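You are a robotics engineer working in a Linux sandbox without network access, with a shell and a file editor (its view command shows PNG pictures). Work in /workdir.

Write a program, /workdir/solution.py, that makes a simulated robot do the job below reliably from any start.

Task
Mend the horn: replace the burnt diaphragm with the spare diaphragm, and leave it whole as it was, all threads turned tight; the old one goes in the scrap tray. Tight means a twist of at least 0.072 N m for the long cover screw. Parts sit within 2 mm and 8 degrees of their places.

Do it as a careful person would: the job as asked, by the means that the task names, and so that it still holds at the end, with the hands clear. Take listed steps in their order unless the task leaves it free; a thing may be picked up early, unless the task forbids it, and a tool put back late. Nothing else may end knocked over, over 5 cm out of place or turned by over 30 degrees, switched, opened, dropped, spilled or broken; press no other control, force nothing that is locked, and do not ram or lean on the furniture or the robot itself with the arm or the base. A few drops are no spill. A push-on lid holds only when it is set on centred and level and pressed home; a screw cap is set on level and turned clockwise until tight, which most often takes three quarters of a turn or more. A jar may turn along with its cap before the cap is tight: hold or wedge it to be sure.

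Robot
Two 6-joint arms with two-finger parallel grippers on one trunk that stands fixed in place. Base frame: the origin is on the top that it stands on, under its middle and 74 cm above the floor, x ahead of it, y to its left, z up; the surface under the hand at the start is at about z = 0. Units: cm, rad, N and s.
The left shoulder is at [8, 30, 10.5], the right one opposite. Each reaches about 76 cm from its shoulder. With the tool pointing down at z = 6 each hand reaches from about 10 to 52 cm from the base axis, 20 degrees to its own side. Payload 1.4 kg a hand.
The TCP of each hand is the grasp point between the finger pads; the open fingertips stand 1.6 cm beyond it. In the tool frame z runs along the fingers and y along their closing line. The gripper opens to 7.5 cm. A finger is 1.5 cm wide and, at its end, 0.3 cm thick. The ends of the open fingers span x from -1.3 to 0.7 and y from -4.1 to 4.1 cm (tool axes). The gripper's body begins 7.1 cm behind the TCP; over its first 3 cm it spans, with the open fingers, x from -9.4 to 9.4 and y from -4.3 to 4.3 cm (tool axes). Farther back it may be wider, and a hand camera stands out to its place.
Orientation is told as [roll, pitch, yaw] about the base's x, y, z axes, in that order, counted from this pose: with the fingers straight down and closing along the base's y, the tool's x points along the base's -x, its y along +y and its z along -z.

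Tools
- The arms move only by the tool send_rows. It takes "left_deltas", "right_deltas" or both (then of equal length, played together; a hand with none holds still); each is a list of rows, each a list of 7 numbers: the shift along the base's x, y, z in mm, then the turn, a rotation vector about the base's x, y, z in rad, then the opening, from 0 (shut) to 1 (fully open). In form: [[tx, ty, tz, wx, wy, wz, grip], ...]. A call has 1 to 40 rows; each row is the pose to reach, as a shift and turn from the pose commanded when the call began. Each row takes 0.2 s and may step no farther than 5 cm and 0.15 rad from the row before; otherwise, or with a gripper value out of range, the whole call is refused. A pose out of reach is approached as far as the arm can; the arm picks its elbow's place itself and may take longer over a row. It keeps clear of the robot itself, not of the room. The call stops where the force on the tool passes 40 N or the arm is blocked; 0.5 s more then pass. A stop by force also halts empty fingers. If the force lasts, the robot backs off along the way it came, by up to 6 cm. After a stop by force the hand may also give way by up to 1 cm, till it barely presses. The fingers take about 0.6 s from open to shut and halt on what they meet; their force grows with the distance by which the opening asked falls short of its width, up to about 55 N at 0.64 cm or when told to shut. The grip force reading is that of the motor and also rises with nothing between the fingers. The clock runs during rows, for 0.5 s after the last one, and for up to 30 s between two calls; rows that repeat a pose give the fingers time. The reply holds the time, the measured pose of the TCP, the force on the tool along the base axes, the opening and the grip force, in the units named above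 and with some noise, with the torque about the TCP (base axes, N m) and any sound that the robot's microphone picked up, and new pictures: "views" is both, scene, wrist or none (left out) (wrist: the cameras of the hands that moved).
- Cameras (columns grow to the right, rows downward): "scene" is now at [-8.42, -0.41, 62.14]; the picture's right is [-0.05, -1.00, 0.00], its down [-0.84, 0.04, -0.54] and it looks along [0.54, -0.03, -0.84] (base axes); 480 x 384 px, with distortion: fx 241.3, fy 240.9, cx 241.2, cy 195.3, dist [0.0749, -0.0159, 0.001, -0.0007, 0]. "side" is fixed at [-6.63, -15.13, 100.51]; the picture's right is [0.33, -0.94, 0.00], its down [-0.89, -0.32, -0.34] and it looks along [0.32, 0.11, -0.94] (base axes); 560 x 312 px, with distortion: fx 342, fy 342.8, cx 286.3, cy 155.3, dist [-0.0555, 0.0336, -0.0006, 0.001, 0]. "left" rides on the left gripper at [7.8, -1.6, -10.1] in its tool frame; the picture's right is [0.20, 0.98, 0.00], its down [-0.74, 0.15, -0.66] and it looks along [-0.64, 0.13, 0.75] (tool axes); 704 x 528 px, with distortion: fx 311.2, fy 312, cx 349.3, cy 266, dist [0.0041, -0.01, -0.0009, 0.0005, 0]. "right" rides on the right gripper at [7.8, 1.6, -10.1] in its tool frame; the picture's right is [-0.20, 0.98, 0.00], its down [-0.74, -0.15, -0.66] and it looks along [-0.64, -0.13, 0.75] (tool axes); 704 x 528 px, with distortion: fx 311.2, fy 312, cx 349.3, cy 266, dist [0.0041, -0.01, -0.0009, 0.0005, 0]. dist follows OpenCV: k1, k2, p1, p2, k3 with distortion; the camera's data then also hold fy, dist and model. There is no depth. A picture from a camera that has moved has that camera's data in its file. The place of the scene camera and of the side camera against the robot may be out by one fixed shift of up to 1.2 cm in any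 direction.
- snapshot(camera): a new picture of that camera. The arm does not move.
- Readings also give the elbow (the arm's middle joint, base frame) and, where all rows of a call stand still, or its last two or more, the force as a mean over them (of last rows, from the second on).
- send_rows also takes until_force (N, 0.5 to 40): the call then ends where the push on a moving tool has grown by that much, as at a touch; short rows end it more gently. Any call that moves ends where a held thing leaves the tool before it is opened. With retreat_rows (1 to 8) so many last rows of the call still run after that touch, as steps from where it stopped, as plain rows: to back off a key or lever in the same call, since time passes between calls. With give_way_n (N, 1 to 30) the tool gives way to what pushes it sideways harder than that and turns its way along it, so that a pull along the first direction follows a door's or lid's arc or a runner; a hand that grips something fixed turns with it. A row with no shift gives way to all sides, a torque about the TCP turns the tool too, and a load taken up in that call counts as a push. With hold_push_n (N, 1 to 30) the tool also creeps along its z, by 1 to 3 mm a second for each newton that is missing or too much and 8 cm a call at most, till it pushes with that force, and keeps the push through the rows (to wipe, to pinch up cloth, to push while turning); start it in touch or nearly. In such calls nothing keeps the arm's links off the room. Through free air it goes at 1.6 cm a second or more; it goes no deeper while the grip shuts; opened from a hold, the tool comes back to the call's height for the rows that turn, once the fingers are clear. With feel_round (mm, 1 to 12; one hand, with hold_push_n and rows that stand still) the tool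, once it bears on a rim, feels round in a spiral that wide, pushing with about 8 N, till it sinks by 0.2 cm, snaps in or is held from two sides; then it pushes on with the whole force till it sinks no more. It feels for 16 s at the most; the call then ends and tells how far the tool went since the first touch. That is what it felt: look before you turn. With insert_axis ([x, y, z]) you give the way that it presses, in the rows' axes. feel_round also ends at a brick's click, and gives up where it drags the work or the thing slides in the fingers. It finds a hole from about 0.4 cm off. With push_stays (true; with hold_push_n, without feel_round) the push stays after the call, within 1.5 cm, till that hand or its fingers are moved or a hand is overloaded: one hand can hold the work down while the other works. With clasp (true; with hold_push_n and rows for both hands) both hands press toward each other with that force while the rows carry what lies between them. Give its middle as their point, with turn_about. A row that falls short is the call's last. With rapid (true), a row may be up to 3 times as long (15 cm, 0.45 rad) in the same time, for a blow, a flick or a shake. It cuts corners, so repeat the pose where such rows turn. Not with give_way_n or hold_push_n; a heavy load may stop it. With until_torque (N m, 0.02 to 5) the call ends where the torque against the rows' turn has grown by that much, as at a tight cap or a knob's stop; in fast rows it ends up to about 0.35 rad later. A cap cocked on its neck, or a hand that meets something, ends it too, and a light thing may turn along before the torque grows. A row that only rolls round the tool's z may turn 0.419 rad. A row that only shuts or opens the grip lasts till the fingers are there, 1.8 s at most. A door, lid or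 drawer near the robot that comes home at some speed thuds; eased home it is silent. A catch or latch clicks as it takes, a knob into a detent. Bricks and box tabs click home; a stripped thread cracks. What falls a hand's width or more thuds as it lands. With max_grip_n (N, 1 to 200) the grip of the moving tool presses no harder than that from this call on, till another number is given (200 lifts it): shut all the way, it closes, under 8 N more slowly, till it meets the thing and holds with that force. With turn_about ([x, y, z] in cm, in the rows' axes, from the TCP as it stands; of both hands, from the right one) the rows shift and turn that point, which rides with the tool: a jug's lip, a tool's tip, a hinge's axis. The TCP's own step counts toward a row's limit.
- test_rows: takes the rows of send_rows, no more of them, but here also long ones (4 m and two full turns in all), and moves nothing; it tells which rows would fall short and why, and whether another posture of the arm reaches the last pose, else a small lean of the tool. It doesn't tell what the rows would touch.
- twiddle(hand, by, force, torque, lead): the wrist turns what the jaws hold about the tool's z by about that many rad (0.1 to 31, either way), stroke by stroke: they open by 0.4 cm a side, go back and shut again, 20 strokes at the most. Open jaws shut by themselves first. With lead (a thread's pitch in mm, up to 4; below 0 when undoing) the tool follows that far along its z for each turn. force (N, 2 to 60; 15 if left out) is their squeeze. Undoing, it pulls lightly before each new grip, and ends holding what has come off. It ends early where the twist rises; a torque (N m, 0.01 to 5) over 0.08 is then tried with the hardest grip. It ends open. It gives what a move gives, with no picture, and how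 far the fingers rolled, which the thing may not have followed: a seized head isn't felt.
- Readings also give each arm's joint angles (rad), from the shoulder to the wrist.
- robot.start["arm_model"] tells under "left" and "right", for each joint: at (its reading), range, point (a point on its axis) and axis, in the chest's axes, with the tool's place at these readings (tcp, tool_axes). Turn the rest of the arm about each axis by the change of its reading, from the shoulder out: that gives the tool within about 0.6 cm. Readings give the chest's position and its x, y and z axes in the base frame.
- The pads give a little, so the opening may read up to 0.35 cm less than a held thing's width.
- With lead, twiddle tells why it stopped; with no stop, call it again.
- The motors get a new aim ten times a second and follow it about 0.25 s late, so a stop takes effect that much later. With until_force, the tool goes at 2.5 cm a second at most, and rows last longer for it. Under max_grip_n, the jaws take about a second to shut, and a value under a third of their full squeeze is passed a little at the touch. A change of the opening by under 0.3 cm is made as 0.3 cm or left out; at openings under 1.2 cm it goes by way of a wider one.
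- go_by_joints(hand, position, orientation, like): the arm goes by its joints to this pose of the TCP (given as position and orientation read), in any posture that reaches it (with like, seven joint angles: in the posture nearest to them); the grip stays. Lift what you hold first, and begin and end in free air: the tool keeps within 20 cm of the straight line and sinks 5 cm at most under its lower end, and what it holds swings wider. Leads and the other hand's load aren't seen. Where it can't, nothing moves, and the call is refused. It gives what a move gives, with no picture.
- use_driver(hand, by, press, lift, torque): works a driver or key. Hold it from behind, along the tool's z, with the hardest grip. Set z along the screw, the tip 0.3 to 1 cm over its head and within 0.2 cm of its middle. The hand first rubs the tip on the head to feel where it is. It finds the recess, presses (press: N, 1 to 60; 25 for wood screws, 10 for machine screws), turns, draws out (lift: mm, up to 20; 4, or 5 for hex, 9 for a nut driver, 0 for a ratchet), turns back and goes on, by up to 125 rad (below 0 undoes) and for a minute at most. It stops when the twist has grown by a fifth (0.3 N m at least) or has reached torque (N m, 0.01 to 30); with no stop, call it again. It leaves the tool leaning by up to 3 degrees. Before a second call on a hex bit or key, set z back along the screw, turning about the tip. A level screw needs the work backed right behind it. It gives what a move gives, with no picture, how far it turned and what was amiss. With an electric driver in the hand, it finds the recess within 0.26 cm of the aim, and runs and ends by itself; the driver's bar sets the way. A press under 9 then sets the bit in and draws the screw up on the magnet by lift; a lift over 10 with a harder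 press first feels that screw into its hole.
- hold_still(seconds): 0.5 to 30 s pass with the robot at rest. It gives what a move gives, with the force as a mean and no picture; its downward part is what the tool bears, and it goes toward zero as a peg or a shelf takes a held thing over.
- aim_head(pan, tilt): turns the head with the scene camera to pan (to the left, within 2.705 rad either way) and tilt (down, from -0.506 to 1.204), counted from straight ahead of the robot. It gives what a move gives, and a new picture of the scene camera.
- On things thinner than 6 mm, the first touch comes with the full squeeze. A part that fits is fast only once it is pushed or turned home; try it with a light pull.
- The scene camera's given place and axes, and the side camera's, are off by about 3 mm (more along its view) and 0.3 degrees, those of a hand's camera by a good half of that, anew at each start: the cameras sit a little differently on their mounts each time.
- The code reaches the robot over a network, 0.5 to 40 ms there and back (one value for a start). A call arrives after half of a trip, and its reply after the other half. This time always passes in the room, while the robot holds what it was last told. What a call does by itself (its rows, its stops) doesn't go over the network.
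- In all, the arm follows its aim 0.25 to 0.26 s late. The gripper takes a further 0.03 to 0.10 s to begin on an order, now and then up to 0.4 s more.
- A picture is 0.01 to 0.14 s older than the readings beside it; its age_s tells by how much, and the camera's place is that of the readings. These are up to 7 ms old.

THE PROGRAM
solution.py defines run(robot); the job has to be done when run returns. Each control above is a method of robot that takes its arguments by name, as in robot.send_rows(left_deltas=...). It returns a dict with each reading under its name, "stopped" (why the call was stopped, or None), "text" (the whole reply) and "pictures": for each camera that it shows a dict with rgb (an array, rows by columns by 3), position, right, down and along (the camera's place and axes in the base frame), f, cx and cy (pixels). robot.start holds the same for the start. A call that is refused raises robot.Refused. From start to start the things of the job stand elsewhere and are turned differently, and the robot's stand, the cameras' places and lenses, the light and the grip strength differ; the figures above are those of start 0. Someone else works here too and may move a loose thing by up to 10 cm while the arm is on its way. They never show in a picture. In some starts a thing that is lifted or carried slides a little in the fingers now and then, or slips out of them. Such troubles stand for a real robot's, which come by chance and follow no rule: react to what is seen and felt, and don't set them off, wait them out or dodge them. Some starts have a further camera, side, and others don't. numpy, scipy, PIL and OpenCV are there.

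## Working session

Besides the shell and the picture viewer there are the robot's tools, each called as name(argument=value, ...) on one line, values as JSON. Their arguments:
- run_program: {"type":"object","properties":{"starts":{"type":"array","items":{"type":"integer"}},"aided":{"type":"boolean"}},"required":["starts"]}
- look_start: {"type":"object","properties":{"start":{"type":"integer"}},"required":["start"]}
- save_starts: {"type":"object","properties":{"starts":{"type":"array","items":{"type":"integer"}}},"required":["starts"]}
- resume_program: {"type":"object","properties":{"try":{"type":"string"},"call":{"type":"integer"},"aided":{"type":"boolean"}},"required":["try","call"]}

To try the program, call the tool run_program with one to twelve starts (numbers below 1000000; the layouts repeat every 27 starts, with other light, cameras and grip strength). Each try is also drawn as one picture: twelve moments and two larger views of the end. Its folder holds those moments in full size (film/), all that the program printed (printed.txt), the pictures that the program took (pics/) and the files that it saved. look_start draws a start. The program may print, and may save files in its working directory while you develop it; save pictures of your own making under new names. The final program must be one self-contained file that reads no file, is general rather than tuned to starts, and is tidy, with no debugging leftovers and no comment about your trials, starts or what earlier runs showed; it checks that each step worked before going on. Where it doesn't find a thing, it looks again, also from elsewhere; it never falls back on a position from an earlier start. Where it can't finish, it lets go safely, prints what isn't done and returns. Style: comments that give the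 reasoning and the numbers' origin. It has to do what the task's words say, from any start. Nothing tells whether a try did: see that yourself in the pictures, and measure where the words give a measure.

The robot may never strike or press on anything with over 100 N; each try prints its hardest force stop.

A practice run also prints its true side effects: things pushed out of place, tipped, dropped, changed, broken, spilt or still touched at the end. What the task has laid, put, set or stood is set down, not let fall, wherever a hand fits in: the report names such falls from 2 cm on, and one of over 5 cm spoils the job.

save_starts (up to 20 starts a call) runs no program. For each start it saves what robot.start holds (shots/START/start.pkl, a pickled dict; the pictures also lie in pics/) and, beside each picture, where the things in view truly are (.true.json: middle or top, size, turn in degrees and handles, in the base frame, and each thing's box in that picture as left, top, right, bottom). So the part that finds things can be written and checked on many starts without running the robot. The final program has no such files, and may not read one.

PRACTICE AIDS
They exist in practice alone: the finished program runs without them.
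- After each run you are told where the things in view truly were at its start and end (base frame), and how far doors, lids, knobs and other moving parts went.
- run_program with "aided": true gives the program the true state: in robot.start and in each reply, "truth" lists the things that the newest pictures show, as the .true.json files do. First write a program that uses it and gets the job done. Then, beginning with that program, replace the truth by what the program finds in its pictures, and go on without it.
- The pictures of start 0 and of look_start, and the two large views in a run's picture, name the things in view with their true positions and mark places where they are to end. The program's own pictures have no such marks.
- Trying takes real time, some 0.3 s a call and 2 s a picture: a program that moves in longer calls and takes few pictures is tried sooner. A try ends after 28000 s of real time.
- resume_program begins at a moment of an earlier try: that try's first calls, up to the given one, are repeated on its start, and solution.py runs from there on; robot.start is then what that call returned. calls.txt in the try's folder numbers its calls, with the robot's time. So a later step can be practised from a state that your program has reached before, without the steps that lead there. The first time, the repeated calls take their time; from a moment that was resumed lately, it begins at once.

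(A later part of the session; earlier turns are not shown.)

```bash
cd /workdir && cat src/c_arm.py src/d_models.py
```

```text
# ---------------------------------------------------------------- what is known of the arms and things

class GiveUp(Exception):
    """A step that can't be finished."""


class Dropped(GiveUp):
    """A held thing has left the fingers."""


class Belief:
    """One Kalman filter over the errors of both arms' readings and the poses of the things."""

    def __init__(self):
        self.members, self.cov = [], np.zeros((0, 0))

    def join(self, member, spread):
        """Take in a member with independent errors of that spread; gives its place in the filter."""
        place = slice(len(self.cov), len(self.cov) + len(spread))
        self.cov = np.pad(self.cov, (0, len(spread)))
        self.cov[place, place] = np.diag(np.square(spread))
        self.members.append(member)
        return place

    def update(self, G, doubt, step, doubt_after):
        """Take in a fit that moved the six numbers G @ errors by step and narrowed their doubt."""
        gain = self.cov @ G.T @ np.linalg.inv(doubt)
        self.cov -= gain @ (doubt - doubt_after) @ gain.T
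        self.cov = (self.cov + self.cov.T) / 2
        change = gain @ step
        for member in self.members:
            member.correct(change[member.place])


def carried(A, B):
    """The matrix that turns a nudge of pose A into that of a pose B which rides on it."""
    D = inv(B) @ A
    R = D[:3, :3]
    return np.block([[R, np.cross(D[:3, 3], R.T).T], [np.zeros((3, 3)), R]])


class Thing:
    """A thing with its model. It stands in the room, or rides on a holder: a hand or another thing."""

    def __init__(self, belief, name, solids):
        self.belief, self.name, self.solids = belief, name, solids
        self.corners = np.vstack([solid.corners() for solid in solids])
        self.holder, self.local = None, None
        self.place = belief.join(self, np.zeros(6))

    @property
    def pose(self):
        return self.local if self.holder is None else self.holder.pose @ self.local

    @property
    def found(self):
        return self.local is not None and getattr(self.holder, 'found', True)

    def correct(self, change):
        if self.local is not None:
            self.local = nudge(self.local, change)

    def slopes(self):
        """The nudge of its pose for each error in the filter."""
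        G = np.zeros((6, len(self.belief.cov)))
        G[:, self.place] = np.eye(6)
        return G if self.holder is None else G + carried(self.holder.pose, self.pose) @ self.holder.slopes()

    def put(self, pose, spread, holder=None):
        """Forget what was known: it is within spread of pose, in its holder's axes if it has one."""
        self.holder, self.local = holder, pose
        self.belief.cov[self.place], self.belief.cov[:, self.place] = 0, 0
        self.loosen(spread)

    def hand_to(self, holder):
        """From now on it rides on holder (None: it stands), from where it is believed to be."""
        pose, G = self.pose, self.slopes()
        if holder is not None:
            G = G - carried(holder.pose, pose) @ holder.slopes()
        F = np.eye(len(self.belief.cov))
        F[self.place] = G
        self.belief.cov = F @ self.belief.cov @ F.T
        self.holder, self.local = holder, pose if holder is None else inv(holder.pose) @ pose

    def loosen(self, spread, axes=None):
        """Allow for a move of that spread, in its own axes or in those of the pose axes."""
        turned = np.eye(6) if axes is None else carried(axes, self.pose)
        self.belief.cov[self.place, self.place] += turned * np.square(spread) @ turned.T


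# ---------------------------------------------------------------- the arms

SHOULDER = np.eye(6)[1]
PINCH = np.array([0, 0, 1.2])       # the middle of the finger pads in the tool's axes


def hand_spheres(mirror, width, tips):
    """Spheres (x, y, z, radius in the tool's axes) that fill fingers, body, camera and wrist."""
    spheres = [(x, y, -8.7, 1.7) for x in (-7.8, -5.4, -3, -.8) for y in (-2.8, 0, 2.8)]
    spheres += [(7.8, 1.6 * mirror, -10.1, 3), (3.5, 0, -12, 2.5), (-4.4, 0, -12.5, 4.5), (-4.4, 0, -17, 5.5)]
    for z in (1.6, -.6, -2.6, -4.6, -6.4)[0 if tips else 1:]:
        # A finger is a wedge that widens by 0.93 cm and thickens by 0.27 cm for each cm from its tip.
        back, radius = -.8 - .93 * (1.8 - z), .15 + .135 * (1.8 - z)
        spheres += [(x, side * (width / 2 + radius), z, radius) for side in (-1, 1)
                    for x in np.linspace(back + radius, .7 - radius, int(-back / 2) + 2)]
    return np.array(spheres)


class Arm:
    """One arm: where its hand truly is, and how to get it to a pose in spite of its soft joints."""

    # A joint moves only once its aim leads it by about this much (measured in small steps).
    PLAY = np.array([4, 13, 12, 7, 5, 5]) * 1e-3
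    # Stiffness in N cm / rad, from how far each joint gives under the driver's weight.
    STIFFNESS = np.array([80, 80, 80, 10, 10, 10]) * 100.
    COUNT = .0015       # a turn below this can't be told from none

    def __init__(self, robot, belief, side):
        self.robot, self.belief, self.side = robot, belief, side
        self.mirror = 1 if side == 'right' else -1
        model = robot.start['arm_model'][side]
        chest = frame(np.array(robot.start['chest axes']).T, robot.start['chest position'])
        self.joints = [k for k, axis in enumerate(model['axis']) if any(axis)]
        self.zero, self.limits, points, axes = (np.array(model[k], float)[self.joints]
                                                for k in ('at', 'range', 'point', 'axis'))
        self.points = apply(chest, points)
        self.axes = axes @ chest[:3, :3].T / np.linalg.norm(axes, axis=1, keepdims=True)
        u, _, vt = np.linalg.svd(np.array(model['tool_axes'], float).T)
        self.home = chest @ frame(u @ vt, model['tcp'])
        # Each joint truly stands at its reading + an offset + a share of its travel + a give under load.
        self.errors = np.zeros(18)
        self.place = belief.join(self, np.r_[[.015, .025, .025, .045, .045, .045], [.02] * 6, [5e-5] * 6])
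        self.forces = {}        # name: (point in the tool's axes, force of the hand on it in the base's axes)
        self.held, self.held_width = None, 0.
        self.q = self.zero
        self.read(robot.start)
        self.opening, self.trim = min(1., self.width / 7.5), np.zeros(6)
        self.aim = self.q.copy()
        view = View(robot.start['pictures'][side])
        self.mount = fit_mount(view, inv(self.chain(self.q)[0]) @ view.pose, self.mirror, self.width)

    def read(self, reply):
        # The joints read in steps of 0.1 degree; the pose, read to 0.1 mm and 1 mrad, refines them.
        q = np.array(reply[self.side + '_joint angles'])[self.joints]
        roll, pitch, yaw = reply[self.side + '_orientation']
        turn = rot(yaw * UP) @ rot([0, pitch, 0]) @ rot([roll, 0, 0]) @ np.diag([-1., 1., -1.])
        T, J = self.chain(q)
        weight = np.r_[[.006] * 3, [.0004] * 3] ** -2
        miss = gap(T, frame(turn, reply[self.side + '_position']))
        q = q + np.linalg.solve(J.T * weight @ J + np.eye(6) / .0006 ** 2, J.T * weight @ miss)
        # What the error model leaves out grows with the way travelled.
        self.loosen(.004 * np.sqrt(abs(q - self.q)))
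        self.q, self.width, self.reply = q, reply[self.side + '_gripper_width'], reply

    def correct(self, change):
        self.errors += change

    def loosen(self, spread):
        """Allow for a change of that spread in the joints' offsets."""
        self.belief.cov[self.place, self.place] += np.diag(np.r_[np.square(spread) * np.ones(6), np.zeros(12)])

    def links(self, q):
        """The tool's pose at joint angles q, and a point and the axis of each joint."""
        T, points, axes = np.eye(4), [], []
        for point, axis, turn in zip(self.points, self.axes, q - self.zero):
            points.append(apply(T, point))
            axes.append(T[:3, :3] @ axis)
            R = rot(axis * turn)
            T = T @ frame(R, point - R @ point)
        return T @ self.home, np.array(points), np.array(axes)

    def chain(self, q):
        """The tool's pose at joint angles q, and its nudge for each joint's turn."""
        T, points, axes = self.links(q)
        return T, np.vstack([(np.cross(axes, T[:3, 3] - points) @ T[:3, :3]).T, (axes @ T[:3, :3]).T])

    def torques(self, q):
        if not self.forces:
            return np.zeros(6)
        T, J = self.chain(q)
        local = [(point, T[:3, :3].T @ force) for point, force in self.forces.values()]
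        return J.T @ sum(np.r_[force, np.cross(point, force)] for point, force in local)

    def terms(self, q):
        return np.array([np.ones(6), q - self.zero, self.torques(q)])

    def angles(self, q):
        return q + (self.errors.reshape(3, 6) * self.terms(q)).sum(0)

    def truly(self, q):
        return self.chain(self.angles(q))

    @property
    def pose(self):
        return self.truly(self.q)[0]

    def slopes(self):
        G = np.zeros((6, len(self.belief.cov)))
        J = self.truly(self.q)[1]
        G[:, self.place] = np.hstack([J * term for term in self.terms(self.q)])
        return G

    def solve(self, goal, q=None):
        """The readings at which the hand truly is at goal, or None if it is out of reach."""
        q = self.q if q is None else q
        weight = np.r_[1, 1, 1, 20, 20, 20]
        for _ in range(30):
            T, J = self.truly(q)
            miss, J = gap(T, goal) * weight, J * weight[:, None]
            if np.linalg.norm(miss) < .003:
                return q
            step = np.linalg.solve(J.T @ J + .05 * np.eye(6), J.T @ miss)
            # 0.05 rad short of the limits leaves room for the aim to lead the joint.
            q = np.clip(q + step / max(1, abs(step).max() / .5), self.limits[:, 0] + .05, self.limits[:, 1] - .05)
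        return None

    def bearing(self, point):
        """The heading from the arm's foot to a point."""
        return np.arctan2(point[1] - self.points[0, 1], point[0] - self.points[0, 0])

    def folded(self, bearing):
        """Readings with the hand 18 cm out and 28 cm up, leaning by 45 degrees: above all on the table."""
        return np.array([bearing, -.68, 1.75, 1.29, np.pi / 2, 0])

    def reach(self, goal):
        """Like solve, but whatever the arm's present posture."""
        return self.solve(goal, self.folded(self.bearing(goal[:3, 3])))

    def spheres(self, q, hand, upper_arm=False):
        """The spheres of hand, and spheres along the arm, in the base's axes."""
        T, joints, _ = self.links(self.angles(q))
        arm = [np.linspace(joints[k], joints[k + 1], 7) for k in ((1, 2) if upper_arm else (2,))]
        return np.vstack([np.c_[apply(T, hand[:, :3]), hand[:, 3]], np.c_[np.vstack(arm), [5.] * 7 * len(arm)]])

    def hand(self, load=True):
        spheres = hand_spheres(self.mirror, self.width, True)
        if self.held and load:
            corners = apply(self.held.local, self.held.corners)
            spheres = np.vstack([spheres, np.c_[corners, np.zeros(len(corners))]])
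        return spheres

    def strain(self, q):
        return self.torques(q) / self.STIFFNESS

    def send(self, aims, **options):
        """Play rows through these joint aims. False if the robot cut the move short."""
        for first in range(0, len(aims), 40):
            base, rows = self.chain(self.aim)[0], []
            for aim in aims[first:first + 40]:
                T = self.chain(aim)[0]
                rows.append([*(10 * (T[:3, 3] - base[:3, 3])), *rotvec(T[:3, :3] @ base[:3, :3].T), self.opening])
            self.read(self.robot.send_rows(**{self.side + '_deltas': np.array(rows).tolist()}, **options))
            self.aim = self.q.copy() if self.reply['stopped'] else aim
            if self.held and self.width < self.held_width - .8:
                raise Dropped(f'the {self.held.name} slipped out of the {self.side} hand')
            if self.reply['stopped']:
                return False
            if 'out of reach' in self.reply['text'] and abs(self.lead()).max() > .03:
                self.aim = self.q + self.trim + self.strain(self.q)
                return False
        return True

    def learn(self, way):
        """After a free move: a joint that moved trails its aim by the play, one that stuck by no more."""
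        lead = self.lead()
        excess = np.where(way, .5 * (lead - way * self.PLAY), lead - np.clip(lead, -self.PLAY, self.PLAY))
        self.trim += np.clip(excess, -self.PLAY, self.PLAY)

    def lead(self):
        return self.aim - self.q - self.trim - self.strain(self.q)

    def follow(self, route):
        """Lead the joints through route, each aim ahead by the play in the joint's direction."""
        aims, lead, last, run = [], np.clip(self.lead(), -self.PLAY, self.PLAY), self.q, np.zeros(6)
        for q in route:
            step = np.where(abs(q - last) > self.COUNT / 2, q - last, 0)
            run = np.where(step * run < 0, 0, run) + step
            lead, last = np.where(step, np.sign(step) * self.PLAY, lead), last + step
            aims.append(last + lead + self.trim + self.strain(q))
        if not self.send(aims):
            return False
        self.learn(np.sign(run) * (abs(run) > 5 * self.COUNT))
        return True

    def glide(self, stops, pace=2.5):
        """Move through these readings, the hand pace cm a row at most."""
        route, q = [], self.q
        for stop in stops:
            speeds = np.array([self.chain(at)[1] @ (stop - q) for at in np.linspace(q, stop, 3)])
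            rows = int((np.linalg.norm(speeds.reshape(3, 2, 3), axis=2) / [pace, .04 * pace]).max()) + 1
            # The first row is split as it also takes up the play, the last so that the joints catch up.
            steps = [.4, *range(1, rows), *(rows - np.array([.4, .15, .04, 0]))]
            route += [q + (stop - q) * step / rows for step in steps]
            q = stop
        return self.follow(route)

    def go(self, goal, pace=1.5):
        """A short move to a pose."""
        stop = self.solve(goal)
        if stop is None:
            raise GiveUp(f'the {self.side} hand can not reach {goal[:3, 3].round(1)}')
        return self.glide([stop], pace)

    def settle(self, goal, within, turn, point=PINCH, tries=10):
        """Correct till a point (tool axes) is within those bounds (base axes) of its place at goal.

        Each joint that is moved lands a reading step or two off, and more if it has to turn back,
        so of all sets of joints the one is moved that promises the smallest miss.
        """
        scale = 1 / np.r_[within, [turn] * 3]
        for attempt in range(tries + 1):
            T, J = self.truly(self.q)
            turned = np.kron(np.eye(2), T[:3, :3]) * scale[:, None]
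            J = turned @ carried(T, T @ shift(*point)) @ J
            miss = turned @ gap(T @ shift(*point), goal @ shift(*point))
            if abs(miss).max() < 1 or attempt == tries:
                return abs(miss).max() < 1
            lead, options = self.lead(), []
            for chosen in list(itertools.product((0, 1), repeat=6))[1:]:
                A = J * chosen
                step = np.linalg.solve(A.T @ A + np.eye(6) / .03 ** 2, A.T @ miss)
                slack = abs(np.sign(step) * self.PLAY - lead)
                scatter = (A ** 2).sum(0) @ (.5 * self.COUNT + .06 * slack) ** 2
                options.append((np.sum((miss - A @ step) ** 2) + scatter, chosen, step))
            _, chosen, step = min(options)
            before = self.q
            self.send([self.aim + chosen * (.85 * step + np.sign(step) * self.PLAY - lead)] * 2)
            self.learn(np.sign(self.q - before) * (abs(self.q - before) > 1.5 * self.COUNT) * chosen)

    def lever(self, q, point):
        """How far a point (tool axes) rises for each rad of the shoulder."""
        T, J = self.truly(q)
        return T[2, :3] @ (carried(T, T @ shift(*point)) @ J)[:3, 1]

    def above(self, goal, rise, point=PINCH):
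        """The pose from which a dip of that much ends at goal."""
        q = self.reach(goal)
        return shift(z=rise) @ goal if q is None else self.truly(q + SHOULDER * rise / self.lever(q, point))[0]

    def dip(self, rise, point=PINCH):
        """Raise or lower a point (tool axes) by the shoulder alone; gives how far it fell short.

        The shoulder is about level with the work, so this is a nearly plumb move, and as the other
        joints stay stuck it has none of their sideways scatter. The first stage takes up the play.
        """
        lever = self.lever(self.q, point)
        goal, way = self.q[1] + rise / lever, np.sign(rise / lever)
        slack = way * self.PLAY[1] - np.clip(self.lead()[1], -self.PLAY[1], self.PLAY[1])
        for share in (max(.5, 1 - .5 / max(abs(rise), .01)), .7, 1):
            turn = share * (goal - self.q[1])
            if turn * way < self.COUNT / 2:
                break
            rows = np.linspace(0, turn, int(abs(turn * lever) / .4) + 2)[1:] + slack
            if not self.send([self.aim + SHOULDER * row for row in [*rows, rows[-1]]]):
                break
            slack = 0
        return (goal - self.q[1]) * way * abs(lever)

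    def grip(self, width, **options):
        self.opening = float(np.clip(width / 7.5, 0, 1))
        self.send([self.aim] * 3, **options)

    def view(self):
        self.send([self.aim], views='wrist')
        view = View(self.reply['pictures'][self.side])
        hide_gripper(view, self.mount, self.mirror, self.width)
        view.pose = self.pose @ self.mount
        return view


# ---------------------------------------------------------------- models
# Sizes were measured from pictures taken all round each thing.

# The horn: origin on the table under its axis, x toward the far screw, red dot toward -y.
PLATE = 7.8
BOLTS = [4.1 * np.array([np.cos(a), np.sin(a)]) for a in np.radians([0, 120, -120])]
HORN = [Box('black', 6, 8, (0, .4), trim=1, step=.5),
        Drum('black', 4.8, (0, 1.6), edges=''), Drum('black', 3., (0, 4.8), edges=''),
        Drum('steel', 5., (4.8, 5.4)), Drum('black', 5.2, (5.4, 7)), Drum('steel', 5., (7, PLATE)),
        Drum('red', .36, (PLATE, PLATE + .01), (0, -4.46), edges='t', step=.15),
        Drum('black', 1.76, (PLATE, PLATE + .01), edges='t'),
        *[Drum('black', .23, (PLATE, PLATE + .01), at, edges='t') for at in BOLTS]]

# The horn's parts, each with its origin in the middle of its underside.
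COVER = [Drum('blue', 3.91, (0, 2.41)), Drum('blue', 1.9, (2.2, 3.95)),
         *[Drum('blue', .7, (0, 2.5), at) for at in BOLTS],
         *[Drum('chrome', .42, (2.5, 2.82), at, edges='') for at in BOLTS]]
RING = [Drum('bright', 2.8, (-.03, .87), bore=2.08, edges='tbsij', step=.2)]
FRAME = [Drum('black', 2.8, (.03, 1.17), bore=1.83, step=.2), Drum('black', 2., (1, 1.33), bore=1.83, edges='i'),
         Box('red', .43, (-3.5, -2.6), (.03, .84), step=.12), Box('bright', .43, (2.6, 3.5), (.03, .84), step=.12)]
SPARE = [*FRAME, Drum('gold', 1.63, (0, 1.04), edges='')]
BURNT = [*FRAME, Drum('black', 1.83, (0, 1.04), edges='')]

# The driver: origin at its tip, z up the shaft, the way bar's green end toward +y.
BAR = 10.25
DRIVER = [Box('green', 2.09, 2.09, (11.22, 22), fillet=.6), Box('black', 2.11, 1.3, (12.66, 19.09), step=.2),
          Drum('black', 1.43, (9.6, 11.22), edges='s', step=.15), Drum('black', 1., (8.6, 9.6), edges=''),
          Box('green', .4, (0, 3), (BAR - .5, BAR + .5), step=0), Box('red', .4, (-3, 0), (BAR - .5, BAR + .5), step=0),
          Rod(.3, (2.3, 8.6)), Rod(.27, (.5, 2.3))]

# The other things, each with its origin on the table under its middle. The tool block lies along x
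# and has the plain screwdriver in its far hole; STAND is the place of the driver's tip in it.
STAND = np.array([-4.15, 0, .6])
BLOCK = [Box('wood', 9.5, 3.5, (0, 7), step=.5), Drum('chrome', .3, (7, 10), (4.15, 0), edges=''),
         Drum('yellow', 1.5, (10, 19.6), (4.15, 0), edges='')]
TRAY = [Box('red', 6.2, 6.2, (0, .4), step=0),
        *[Box('red', x, y, (0, 3), trim=.5, step=.5) for wall in ((-6.5, -6.2), (6.2, 6.5))
          for x, y in ((wall, 6.5), (6.5, wall))]]
SCREW_BLOCK = [Box('wood', 2, 4.8, (0, 2.6))]
PAD = [Box('pink', 4, 4, (0, .8))]
BOTTLE = [Drum('bright', 1.7, (0, 6), edges='s'), Drum('blue', .95, (6.4, 8.2))]

MODELS = {'horn': HORN, 'cover': COVER, 'ring': RING, 'burnt diaphragm': BURNT, 'spare diaphragm': SPARE,
          'driver': DRIVER, 'tool block': BLOCK, 'scrap tray': TRAY, 'pad': PAD,
          'screw block': SCREW_BLOCK, 'bottle': BOTTLE}

# How a thing is picked out where its place isn't known: the colour of a patch on it, the patch's
# middle in the thing's axes, its area in cm2, and the turns in degrees from which a fit is tried.
SIGNS = {
    'horn': ('blue', (0, 0, 10), (20, 110), (-30, 0, 30)),
    'tool block': ('wood', (0, 0, 5), (50, 400), (-60, -40, -20, 0, 20, 40, 60)),
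    'scrap tray': ('red', (0, 0, 1.5), (50, 260), (-30, 0, 30)),
    'screw block': ('wood', (0, 0, 1.5), (20, 80), (-60, -30, 0, 30, 60, 90)),
    'pad': ('pink', (0, 0, .6), (20, 90), (-30, 0, 30)),
    'bottle': ('blue', (0, 0, 7.5), (1.5, 9), (0,)),
    'cover': ('blue', (0, 0, 2), (20, 110), (-40, 0, 40))}

# The robot's own fixed parts: the post of the head with its flange, and the foot of each arm.
FIXTURES = [Drum('black', 3.5, (0, 70)), Drum('black', 6, (0, 2)),
            Drum('black', 5.5, (0, 15), (6, 30)), Drum('black', 5.5, (0, 15), (6, -30))]
```

```bash
cd /workdir && cat src/e_bench.py
```

```text
# ---------------------------------------------------------------- finding things and moving among them

FLAT = np.array([0, 0, .02, .003, .003, 0])     # how well a thing on the table keeps to its plane


class Bench:
    """The arms and the things on the table."""

    def __init__(self, robot):
        self.robot, self.belief = robot, Belief()
        self.arms = self.left, self.right = [Arm(robot, self.belief, side) for side in ('left', 'right')]
        self.things = {name: Thing(self.belief, name, solids) for name, solids in MODELS.items()}
        self.horn, self.cover, self.ring, self.burnt, self.spare, self.driver, self.block, self.tray, self.pad = \
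            list(self.things.values())[:9]
        self.diaphragms = self.burnt, self.spare
        self.false_leads = []

    def known(self, *but):
        return [thing for thing in self.things.values() if thing.found and thing not in but]

    def other(self, arm):
        return self.left if arm is self.right else self.right

    def picture(self, arm):
        view, other = arm.view(), self.other(arm)
        hide_spheres(view, other.spheres(other.q, other.hand(load=False), True))
        return view

    def overview(self):
        """The head camera's picture of the whole table, with the arms swung out of its way."""
        for arm in self.arms:
            self.travel(arm, arm.folded(-.8 * arm.mirror))
        view = View(self.robot.aim_head(pan=-.15, tilt=.95)['pictures']['scene'])
        for arm in self.arms:
            hide_spheres(view, arm.spheres(arm.q, arm.hand(load=False), True))
        return view

    def fit(self, view, arm, thing, spread=np.zeros(6)):
        """Refine a thing's pose by a picture from that hand, allowing for a move of spread; False if not seen."""
        camera = inv(arm.pose @ arm.mount)
        G = thing.slopes() - carried(arm.pose, thing.pose) @ arm.slopes()
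        # The models and the camera's mount are good to about 0.2 mm and 0.1 degree.
        doubt = G @ self.belief.cov @ G.T + np.diag(np.repeat([.02, .002], 3) ** 2 + np.square(spread))
        guess = camera @ thing.pose
        fit = Fit(view, thing.solids, guess, doubt, [(t.solids, camera @ t.pose) for t in self.known(thing)])
        if fit.share < .5 or fit.count < 20:
            return False
        thing.loosen(spread)
        self.belief.update(G, doubt, gap(guess, fit.pose), fit.doubt)
        return True

    def see(self, arm, *things):
        """Take a picture with that hand and refine these things by it; gives those that were seen."""
        view = self.picture(arm)
        return [thing for thing in things if self.fit(view, arm, thing)]

    def leads(self, view, label, thing):
        """The poses from which a fit of a thing is worth trying."""
        if thing in self.diaphragms:
            leads = [lead @ upright(0 * UP, turn) for lead in dark_rings(view, thing is self.spare)[:5]
                     for turn in (0, -.3, .3)]
        elif thing is self.ring:
            leads = [upright([*thing.pose[:2, 3] + step, 0], yaw_of(thing.pose))
                     for step in itertools.product((0, -4, 4, -8, 8, -12, 12), repeat=2)]
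        else:
            colour, spot, areas, turns = SIGNS[thing.name]
            yaw = yaw_of(thing.pose) if thing is self.cover else 0
            leads = [upright(place, yaw + np.radians(turn)) @ shift(*-np.array(spot))
                     for place in patches(view, label, colour, spot[2], areas) for turn in turns]
        return [lead for lead in leads if self.may_stand(thing, lead[:3, 3])]

    def may_stand(self, thing, place):
        """Whether a place is in reach, not taken by something else and not yet looked at in vain."""
        return (min(np.linalg.norm(place[:2] - arm.points[0, :2]) for arm in self.arms) < 56
                and all(np.linalg.norm(place - lead) > 3 for t, lead in self.false_leads if t is thing)
                and all(solid.distance(apply(inv(t.pose), [place + .6 * UP]))[0] > .3
                        for t in self.known(thing, self.pad) if t.holder is None for solid in t.solids))

    def search(self, view, thing):
        """Look all over a picture for a thing that stands on the table; False if it isn't there."""
        label, camera = labels(view), inv(view.pose)
        riders = [t for t in self.things.values() if t.holder is thing]
        others = [(t.solids, camera @ t.pose) for t in self.known(thing, *riders)]
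        # A diaphragm may lie on the pad or aslant on its edge.
        rest = np.array([0, 0, .5, .12, .12, 0]) if thing in self.diaphragms else FLAT
        doubt = np.diag(np.array([1.5, 1.5, .6, .03, .03, .3]) ** 2 + rest ** 2)
        best, pose = .35, None
        for lead in self.leads(view, label, thing):
            T = camera @ lead
            if thing in self.diaphragms and T[2, 3] > 50:
                # From this far its edges blur together, so the lead is taken on trust if it is in sight.
                if pose is None and cast(others, apply(T, [UP]))[0][0] > 1:
                    pose = lead
                continue
            fit = Fit(view, thing.solids, T, doubt, others + [(t.solids, T @ t.local) for t in riders])
            if fit.share > best and fit.count > 15:
                scene = [(thing.solids, fit.pose), *((t.solids, fit.pose @ t.local) for t in riders)]
                rating = fit.share * agreement(view, label, scene)
                if rating > best:
                    best, pose = rating, view.pose @ fit.pose
        if pose is not None:
            # The head camera's place may be out by 1.2 cm, and a hand's as much before its first look.
            thing.put(upright([*pose[:2, 3], 0], yaw_of(pose)), rest + [1.2, 1.2, 0, 0, 0, .1])
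        return pose is not None

    def hunt(self, thing):
        """Find a thing with the head camera or else with the hands', which also see behind the horn."""
        if self.search(self.overview(), thing):
            return
        for swing, arm in itertools.product((1., .4, -.3), self.arms):
            if not arm.held:
                self.travel(arm, arm.folded(swing * arm.mirror) + [0, .14, .05, 0, 0, 0])
                view = self.picture(arm)
                if thing is not self.horn and self.horn.found:
                    self.fit(view, arm, self.horn)
                    view.pose = arm.pose @ arm.mount
                if self.search(view, thing):
                    return
        raise GiveUp(f'the {thing.name} is nowhere to be seen')

    def viewpoints(self, arm, thing):
        """Readings from which that hand's camera has a clear sight of a thing, the nearest first."""
        middle = apply(thing.pose, (thing.corners.min(0) + thing.corners.max(0)) / 2)
        others = [(t.solids, t.pose) for t in self.known(thing, arm.held) if t.holder is not thing]
        # A load hides the middle of the picture, so a hand that holds something looks past it.
        aside = 8 if arm.held else 0
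        for (tilt, back, height), swing in itertools.product(
                ((.3, 2, 11), (.3, 4, 16), (.6, 9, 16), (.6, 13, 22), (.6, 14, 26)), (0, .6, -.6, 1.2, -1.2)):
            pose = upright([*middle[:2], 0], arm.bearing(middle) + swing) @ hand_pose([-back, aside, height], 0, tilt)
            q, eye = arm.reach(pose), (pose @ arm.mount)[:3, 3]
            if q is not None and self.room(arm, [q])[0] > 3:
                rays = middle + [[2, 0, 0], [-2, 0, 0], [0, 2, 0], [0, -2, 0]] - eye
                if cast([(solids, shift(*-eye) @ T) for solids, T in others], rays)[0].min() > .95:
                    yield q

    def inspect(self, arm, thing):
        """Go and look at a standing thing, and find it again if it isn't where it was."""
        for _ in range(4):
            for q in itertools.islice(self.viewpoints(arm, thing), 2):
                self.travel(arm, q)
                view, before = self.picture(arm), thing.pose
                # A diaphragm's round outline fits at any turn, so its turn is always sought anew.
                if thing not in self.diaphragms and self.fit(view, arm, thing):
                    return
                if self.search(view, thing) and self.fit(view, arm, thing):
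                    if np.linalg.norm(gap(before, thing.pose)[:2]) < 4:
                        return
                    break
            else:
                self.false_leads.append((thing, thing.pose[:3, 3]))
                self.hunt(thing)
        raise GiveUp(f'the {thing.name} can not be seen well')

    def room(self, arm, readings, hand=None, ignore=()):
        """At each of these readings, the least distance from the arm and its load to anything else."""
        hand, other = arm.hand() if hand is None else hand, self.other(arm)
        spheres = np.array([arm.spheres(q, hand) for q in readings])
        points, far = spheres[..., :3].reshape(-1, 3), other.spheres(other.q, other.hand(), True)
        # The robot itself keeps its arms about 2 cm farther apart than they need.
        gaps = [points[:, 2], (cdist(points, far[:, :3]) - far[:, 3]).min(1) - 2]
        gaps += [solid.distance(points) for solid in FIXTURES]
        for thing in self.known(arm.held, other.held, *ignore):
            local = apply(inv(thing.pose), points)
            gaps += [solid.distance(local) for solid in thing.solids]
        return (np.min(gaps, 0).reshape(len(readings), -1) - spheres[..., 3]).min(1)

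    def way(self, arm, stop):
        """The shortest way to the readings stop that keeps 2 cm from everything, or less only near its ends."""
        def detours(q):
            return [*(q - SHOULDER * lift for lift in (0, .12, .25, .4)),
                    *(q + share * (arm.folded(q[0]) - q) for share in (.5, 1))]

        ways = [np.array([arm.q, a, b, stop]) for a, b in itertools.product(detours(arm.q), detours(stop))]
        for way in sorted(ways, key=lambda way: np.linalg.norm(np.diff(way[:, :3], axis=0), axis=1).sum()):
            readings = np.vstack([np.linspace(a, b, int(abs(b - a).max() / .05) + 2) for a, b in zip(way, way[1:])])
            room = self.room(arm, readings)
            ends = [room[k] + 15 * abs(readings - readings[k]).max(1) for k in (0, -1)]
            if (room > np.minimum(np.min(ends, 0), 2.2) - .2).all():
                return [b for a, b in zip(way, way[1:]) if (a != b).any()]
        raise GiveUp(f'there is no free way for the {arm.side} arm')

    def travel(self, arm, goal):
        """Move to a pose or to joint readings, round whatever is in the way."""
        stop = goal if goal.shape == (6,) else arm.reach(goal)
        if stop is None:
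            raise GiveUp(f'the {arm.side} hand can not reach {goal[:3, 3].round(1)}')
        for _ in range(3):
            if abs(stop - arm.q).max() < .02 or arm.glide(self.way(arm, stop)):
                return
        raise GiveUp(f'the {arm.side} arm is held up on its way')

    def survey(self):
        """Fold the arms away and find what is on the table."""
        for arm in self.arms:
            # Nothing is known yet, so each arm rises in its own plane with its fingers drawn in.
            arm.grip(1.5)
            arm.glide([arm.q - .45 * SHOULDER, arm.folded(arm.q[0])])
            arm.grip(7.5)
        self.cover.put(shift(z=PLATE), [.04, .04, .02, .003, .003, .01], self.horn)
        self.driver.put(shift(*STAND), [.15, .15, .03, .02, .02, .1], self.block)
        view = self.overview()
        for name in ('horn', 'tool block', 'scrap tray', 'screw block', 'pad', 'bottle', 'spare diaphragm'):
            self.search(view, self.things[name])
        for thing in (self.horn, self.block, self.tray, self.spare):
            if not thing.found:
                self.hunt(thing)
        # The horn is large and plain to see, so it is the best thing to gauge each arm's errors by.
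        for arm in self.arms:
            self.inspect(arm, self.horn)
            self.travel(arm, arm.folded(0))
```

```bash
cd /workdir && cat src/f_parts.py
```

```text
# ---------------------------------------------------------------- handling the horn's parts

# seat: height of its underside in the horn. grip: height of the pinch on it; the fingers end 0.85 cm
# lower, just above what lies beneath. hover: height over the seat at which it touches nothing yet.
Part = collections.namedtuple('Part', 'seat grip width opening squeeze hover')
PARTS = {'cover': Part(PLATE, 3.45, 3.9, 5.4, 20, .9), 'ring': Part(9., 1.25, 5.4, 7.5, 15, .7),
         'burnt diaphragm': Part(PLATE, 1.5, 5.4, 7.5, 15, .7), 'spare diaphragm': Part(PLATE, 1.5, 5.4, 7.5, 15, .7)}
LEAN = .6       # the fingers' lean at which the left hand reaches over the horn wherever that stands
SLIDE = np.array([.12, .02, .12, .01, .03, .01])    # how far a part may slide in the fingers (tool axes)


class Fitter(Bench):
    """Moves parts between the horn and the table."""

    def seat_of(self, part):
        return self.horn.pose @ shift(z=PARTS[part.name].seat)

    def space(self, arm, part, pose):
        """The room round the open hand at pose and on its way down there; -1 if it is out of reach."""
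        if abs(wrap(np.arctan2(-pose[0, 1], pose[1, 1]) - arm.bearing(pose[:3, 3]))) > 1.8:
            return -1
        low = arm.reach(pose)
        high = None if low is None else arm.solve(shift(z=4) @ pose, low)
        if high is None:
            return -1
        hand = hand_spheres(arm.mirror, PARTS[part.name].opening, False)
        return self.room(arm, np.linspace(low, high, 3), hand, [part]).min()

    def grips(self, arm, part, options, pose):
        """The grips (heading, tilt) of options for which there is room with the part at pose, the roomiest first."""
        grips = [hand_pose(PARTS[part.name].grip * UP, *option) @ shift(*-PINCH) for option in options]
        spaces = np.minimum([self.space(arm, part, pose @ grip) for grip in grips], 1.3)
        return [grips[k] for k in np.argsort(-spaces, kind='stable') if spaces[k] > .7]

    def horn_heading(self):
        """The left hand's heading at the horn: straight from its arm, but well off the diaphragm's tabs."""
        return np.clip(self.left.bearing(self.horn.pose[:3, 3]) - yaw_of(self.horn.pose), -1.3, -.9)

    def horn_grips(self, part, pose):
        """The left hand's grips on a part at pose that also serve at the horn."""
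        options = [(self.horn_heading() + swing, LEAN) for swing in (0, -.1, .1, -.2, .2)]
        return [grip for grip in self.grips(self.left, part, options, pose)
                if self.left.reach(shift(z=4) @ self.seat_of(part) @ grip) is not None]

    def any_grips(self, arm, part):
        # Closing within 40 degrees of the line of a diaphragm's tabs would meet the tabs.
        headings = [a for a in np.radians(range(0, 360, 15)) if part in (self.cover, self.ring) or abs(np.sin(a)) > .64]
        headings.sort(key=lambda a: abs(wrap(a + yaw_of(part.pose) - arm.bearing(part.pose[:3, 3]))))
        return self.grips(arm, part, [(a, tilt) for tilt in (.3, .1, LEAN) for a in headings], part.pose)

    def spots(self, part):
        """Free places on the table in easy reach of the left hand, the roomier and nearer first."""
        foot = self.left.points[0] * [1, 1, 0]
        spots = np.array([foot + radius * np.array([np.cos(a), np.sin(a), 0])
                          for radius in range(26, 47, 4) for a in np.arange(-1.5, .9, .1)])
        gaps = [solid.distance(spots) for solid in FIXTURES]
        for thing in self.known(part):
            gaps += [solid.distance(apply(inv(thing.pose), spots)) for solid in thing.solids]
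            if thing is self.tray or thing.name in PARTS and thing.holder is None:
                # The hand's camera needs the 14 cm before each thing that the hand has yet to visit.
                toward = (foot - thing.pose[:3, 3]) / np.linalg.norm(foot - thing.pose[:3, 3])
                gaps.append(cdist(spots, thing.pose[:3, 3] + np.outer([6, 10, 14], toward)).min(1) - 2.5)
        free = np.min(gaps, 0) - abs(part.corners[:, :2]).max()
        cost = .1 * np.linalg.norm(spots - part.pose[:3, 3], axis=1) - np.minimum(free, 4)
        # The leaflet stands behind the horn, and the table ends beyond y = 50.
        usable = (free > 1.5) & (spots[:, 0] < self.horn.pose[0, 3] + 3) & (spots[:, 1] < 50)
        return [spots[k] for k in np.argsort(cost) if usable[k]]

    def waiting_place(self, part, arms):
        """An arm, its grip and a place for a part from which the left hand can later put it into the horn.

        If no single move turns it far enough, this gives one that turns it part of the way.
        """
        if part.holder is self.horn:
            grips = [(self.left, grip) for grip in self.horn_grips(part, part.pose)]
        else:
            grips = [(arm, grip) for arm in arms for grip in self.any_grips(arm, part)]
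        spots = self.spots(part)[:40]
        for turn, spot in itertools.product((0, .35, -.35, .7, -.7, 1.4, -1.4, 2.1, -2.1), spots):
            place = upright(spot, self.left.bearing(spot) - self.horn_heading() + turn)
            for arm, grip in grips:
                if self.space(arm, part, place @ grip) > 1.2:
                    if abs(turn) > 1 or self.horn_grips(part, place):
                        return arm, grip, place
                    break
        raise GiveUp(f'there is no room to move the {part.name}')

    def pick(self, arm, part, grip):
        """Take a part and lift it clear; False if it wasn't where expected or wasn't caught."""
        size, sights = PARTS[part.name], [self.horn, part] if part.holder is self.horn else [part]
        self.travel(arm, arm.above(part.pose @ grip, 5))
        arm.grip(size.opening)
        for rise in (2, 0, None):
            if self.see(arm, *sights) != sights:
                break
            if rise is not None:
                arm.go(arm.above(part.pose @ grip, rise), pace=.8)
        else:
            arm.settle(part.pose @ grip, (.15, .15, .1), .025)
            arm.grip(0, max_grip_n=size.squeeze)
            if abs(arm.width - size.width) < .35:
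                self.take(arm, part)
                arm.dip(3)
                if part in self.see(arm, *sights):
                    return True
                raise Dropped(f'the {part.name} is not in the {arm.side} hand')
            arm.grip(size.opening)
        arm.dip(3)
        return False

    def take(self, arm, thing):
        """The fingers have closed on a thing, which moves it a little."""
        arm.held, arm.held_width = thing, arm.width
        thing.hand_to(arm)
        thing.loosen([.1, .1, .05, .02, .02, .03])

    def check_load(self, arm, *others):
        """Look how the held part sits in the fingers now; gives those of the others that were seen."""
        view, part = self.picture(arm), arm.held
        part.loosen(SLIDE, arm.pose @ shift(*PINCH))
        if not self.fit(view, arm, part):
            self.fit(view, arm, part, np.repeat([.5, .15], 3))
        return [thing for thing in others if self.fit(view, arm, thing)]

    def set_down(self, arm, place):
        """Stand the held part on the table or in the tray."""
        part = arm.held
        self.travel(arm, arm.above(place @ inv(part.local), 4.5))
        self.check_load(arm)
        arm.go(arm.above(place @ inv(part.local), 1.2))
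        # Aiming 2.5 mm too low makes sure of the touch and presses with a newton or two.
        arm.dip(place[2, 3] - part.pose[2, 3] - .25)
        part.put(upright([*part.pose[:2, 3], place[2, 3]], yaw_of(part.pose)), FLAT + [.4, .4, 0, 0, 0, .03])
        arm.held = None
        arm.grip(PARTS[part.name].opening)
        arm.dip(3.5)
        self.see(arm, part)
        arm.grip(7.5)

    def seat(self, part):
        """Set the held part into the horn and let go; True if it then sits in its place."""
        arm, size = self.left, PARTS[part.name]

        def hover(rise):
            return arm.above(self.seat_of(part) @ inv(part.local), rise, part.local[:3, 3])

        self.travel(arm, hover(5))
        while not self.check_load(arm, self.horn):
            self.inspect(arm, self.horn)
            self.travel(arm, hover(5))
        for rise in (2.8, size.hover):
            arm.go(hover(rise), pace=.8)
            self.see(arm, self.horn, part)
        for _ in range(3):
            arm.settle(hover(size.hover), (.06, .06, .15), .012, part.local[:3, 3])
            self.see(arm, self.horn, part)
            if np.linalg.norm((apply(arm.pose, part.local[:3, 3]) - apply(hover(size.hover), part.local[:3, 3]))[:2]) < .09:
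                break
        arm.dip(size.seat - part.pose[2, 3] - .1, part.local[:3, 3])
        self.see(arm, self.horn, part)
        arm.held = None
        part.hand_to(self.horn)
        part.loosen([.08, .08, .1, .02, .02, .02])
        arm.grip(size.opening)
        arm.dip(3)
        seen = self.see(arm, self.horn, part)
        arm.grip(7.5)
        # The task allows 2 mm and 8 degrees; the rest is left for the camera's error.
        miss = gap(self.seat_of(part), part.pose)
        return part in seen and np.linalg.norm(miss[:3]) < .16 and np.linalg.norm(miss[3:]) < .09

    def nearest_arms(self, part):
        free = [arm for arm in self.arms if not arm.held]
        return sorted(free, key=lambda arm: np.linalg.norm(part.pose[:2, 3] - arm.points[0, :2]))

    def persist(self, part, attempt):
        """Repeat an attempt at a part till it works, finding the part anew each time."""
        for _ in range(7):
            arm = self.nearest_arms(part)[0]
            if part.holder is None:
                self.inspect(arm, part)
            try:
                if attempt(part):
                    return
            except Dropped as trouble:
                print(f'{trouble}; looking for it')
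                self.recover(part)
            if part.holder is self.horn:
                self.inspect(self.left, self.horn)
        raise GiveUp(f'the {part.name} could not be moved')

    def recover(self, part):
        """A part has fallen: it is looked for under the hand."""
        arm = part.holder
        arm.held = None
        part.put(upright([*part.pose[:2, 3], 0], yaw_of(part.pose)), FLAT + [2, 2, 0, 0, 0, .3])
        arm.grip(7.5)

    def park_part(self, part):
        """Move a part to where it can wait for the left hand."""
        arms = self.nearest_arms(part)
        arm, grip, place = self.waiting_place(part, arms)
        self.stand_back(self.other(arm))
        if not self.pick(arm, part, grip):
            return False
        self.set_down(arm, place)
        return True

    def stand_back(self, arm):
        """Take an arm out of the other's way."""
        if abs(arm.q - arm.folded(0)).max() > .3 and not arm.held:
            self.travel(arm, arm.folded(0))

    def make_ready(self, part):
        """True if the left hand can take a part the right way round for the horn; else it is moved."""
        if self.horn_grips(part, part.pose):
            return True
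        self.park_part(part)
        return False

    def scrap(self, part):
        """Lay a part in the middle of the scrap tray."""
        self.inspect(self.left, self.tray)
        grips = self.horn_grips(part, part.pose) if part.holder else self.any_grips(self.left, part)
        if not grips or not self.pick(self.left, part, grips[0]):
            return False
        self.inspect(self.left, self.tray)
        floor = apply(self.tray.pose, .4 * UP)
        places = [upright(floor, self.left.bearing(floor) - np.arctan2(-grips[0][0, 1], grips[0][1, 1]) + turn)
                  for turn in (0, .3, -.3, .6, -.6)]
        self.set_down(self.left, max(places, key=lambda place: min(self.space(self.left, part, place @ grips[0]), 1.3)))
        return abs(gap(self.tray.pose, part.pose)[:2]).max() < 3

    def install(self, part):
        """Put a part into the horn."""
        if part.holder is None and not self.make_ready(part):
            return False
        grips = self.horn_grips(part, part.pose)
        return bool(grips) and self.pick(self.left, part, grips[0]) and self.seat(part)
```

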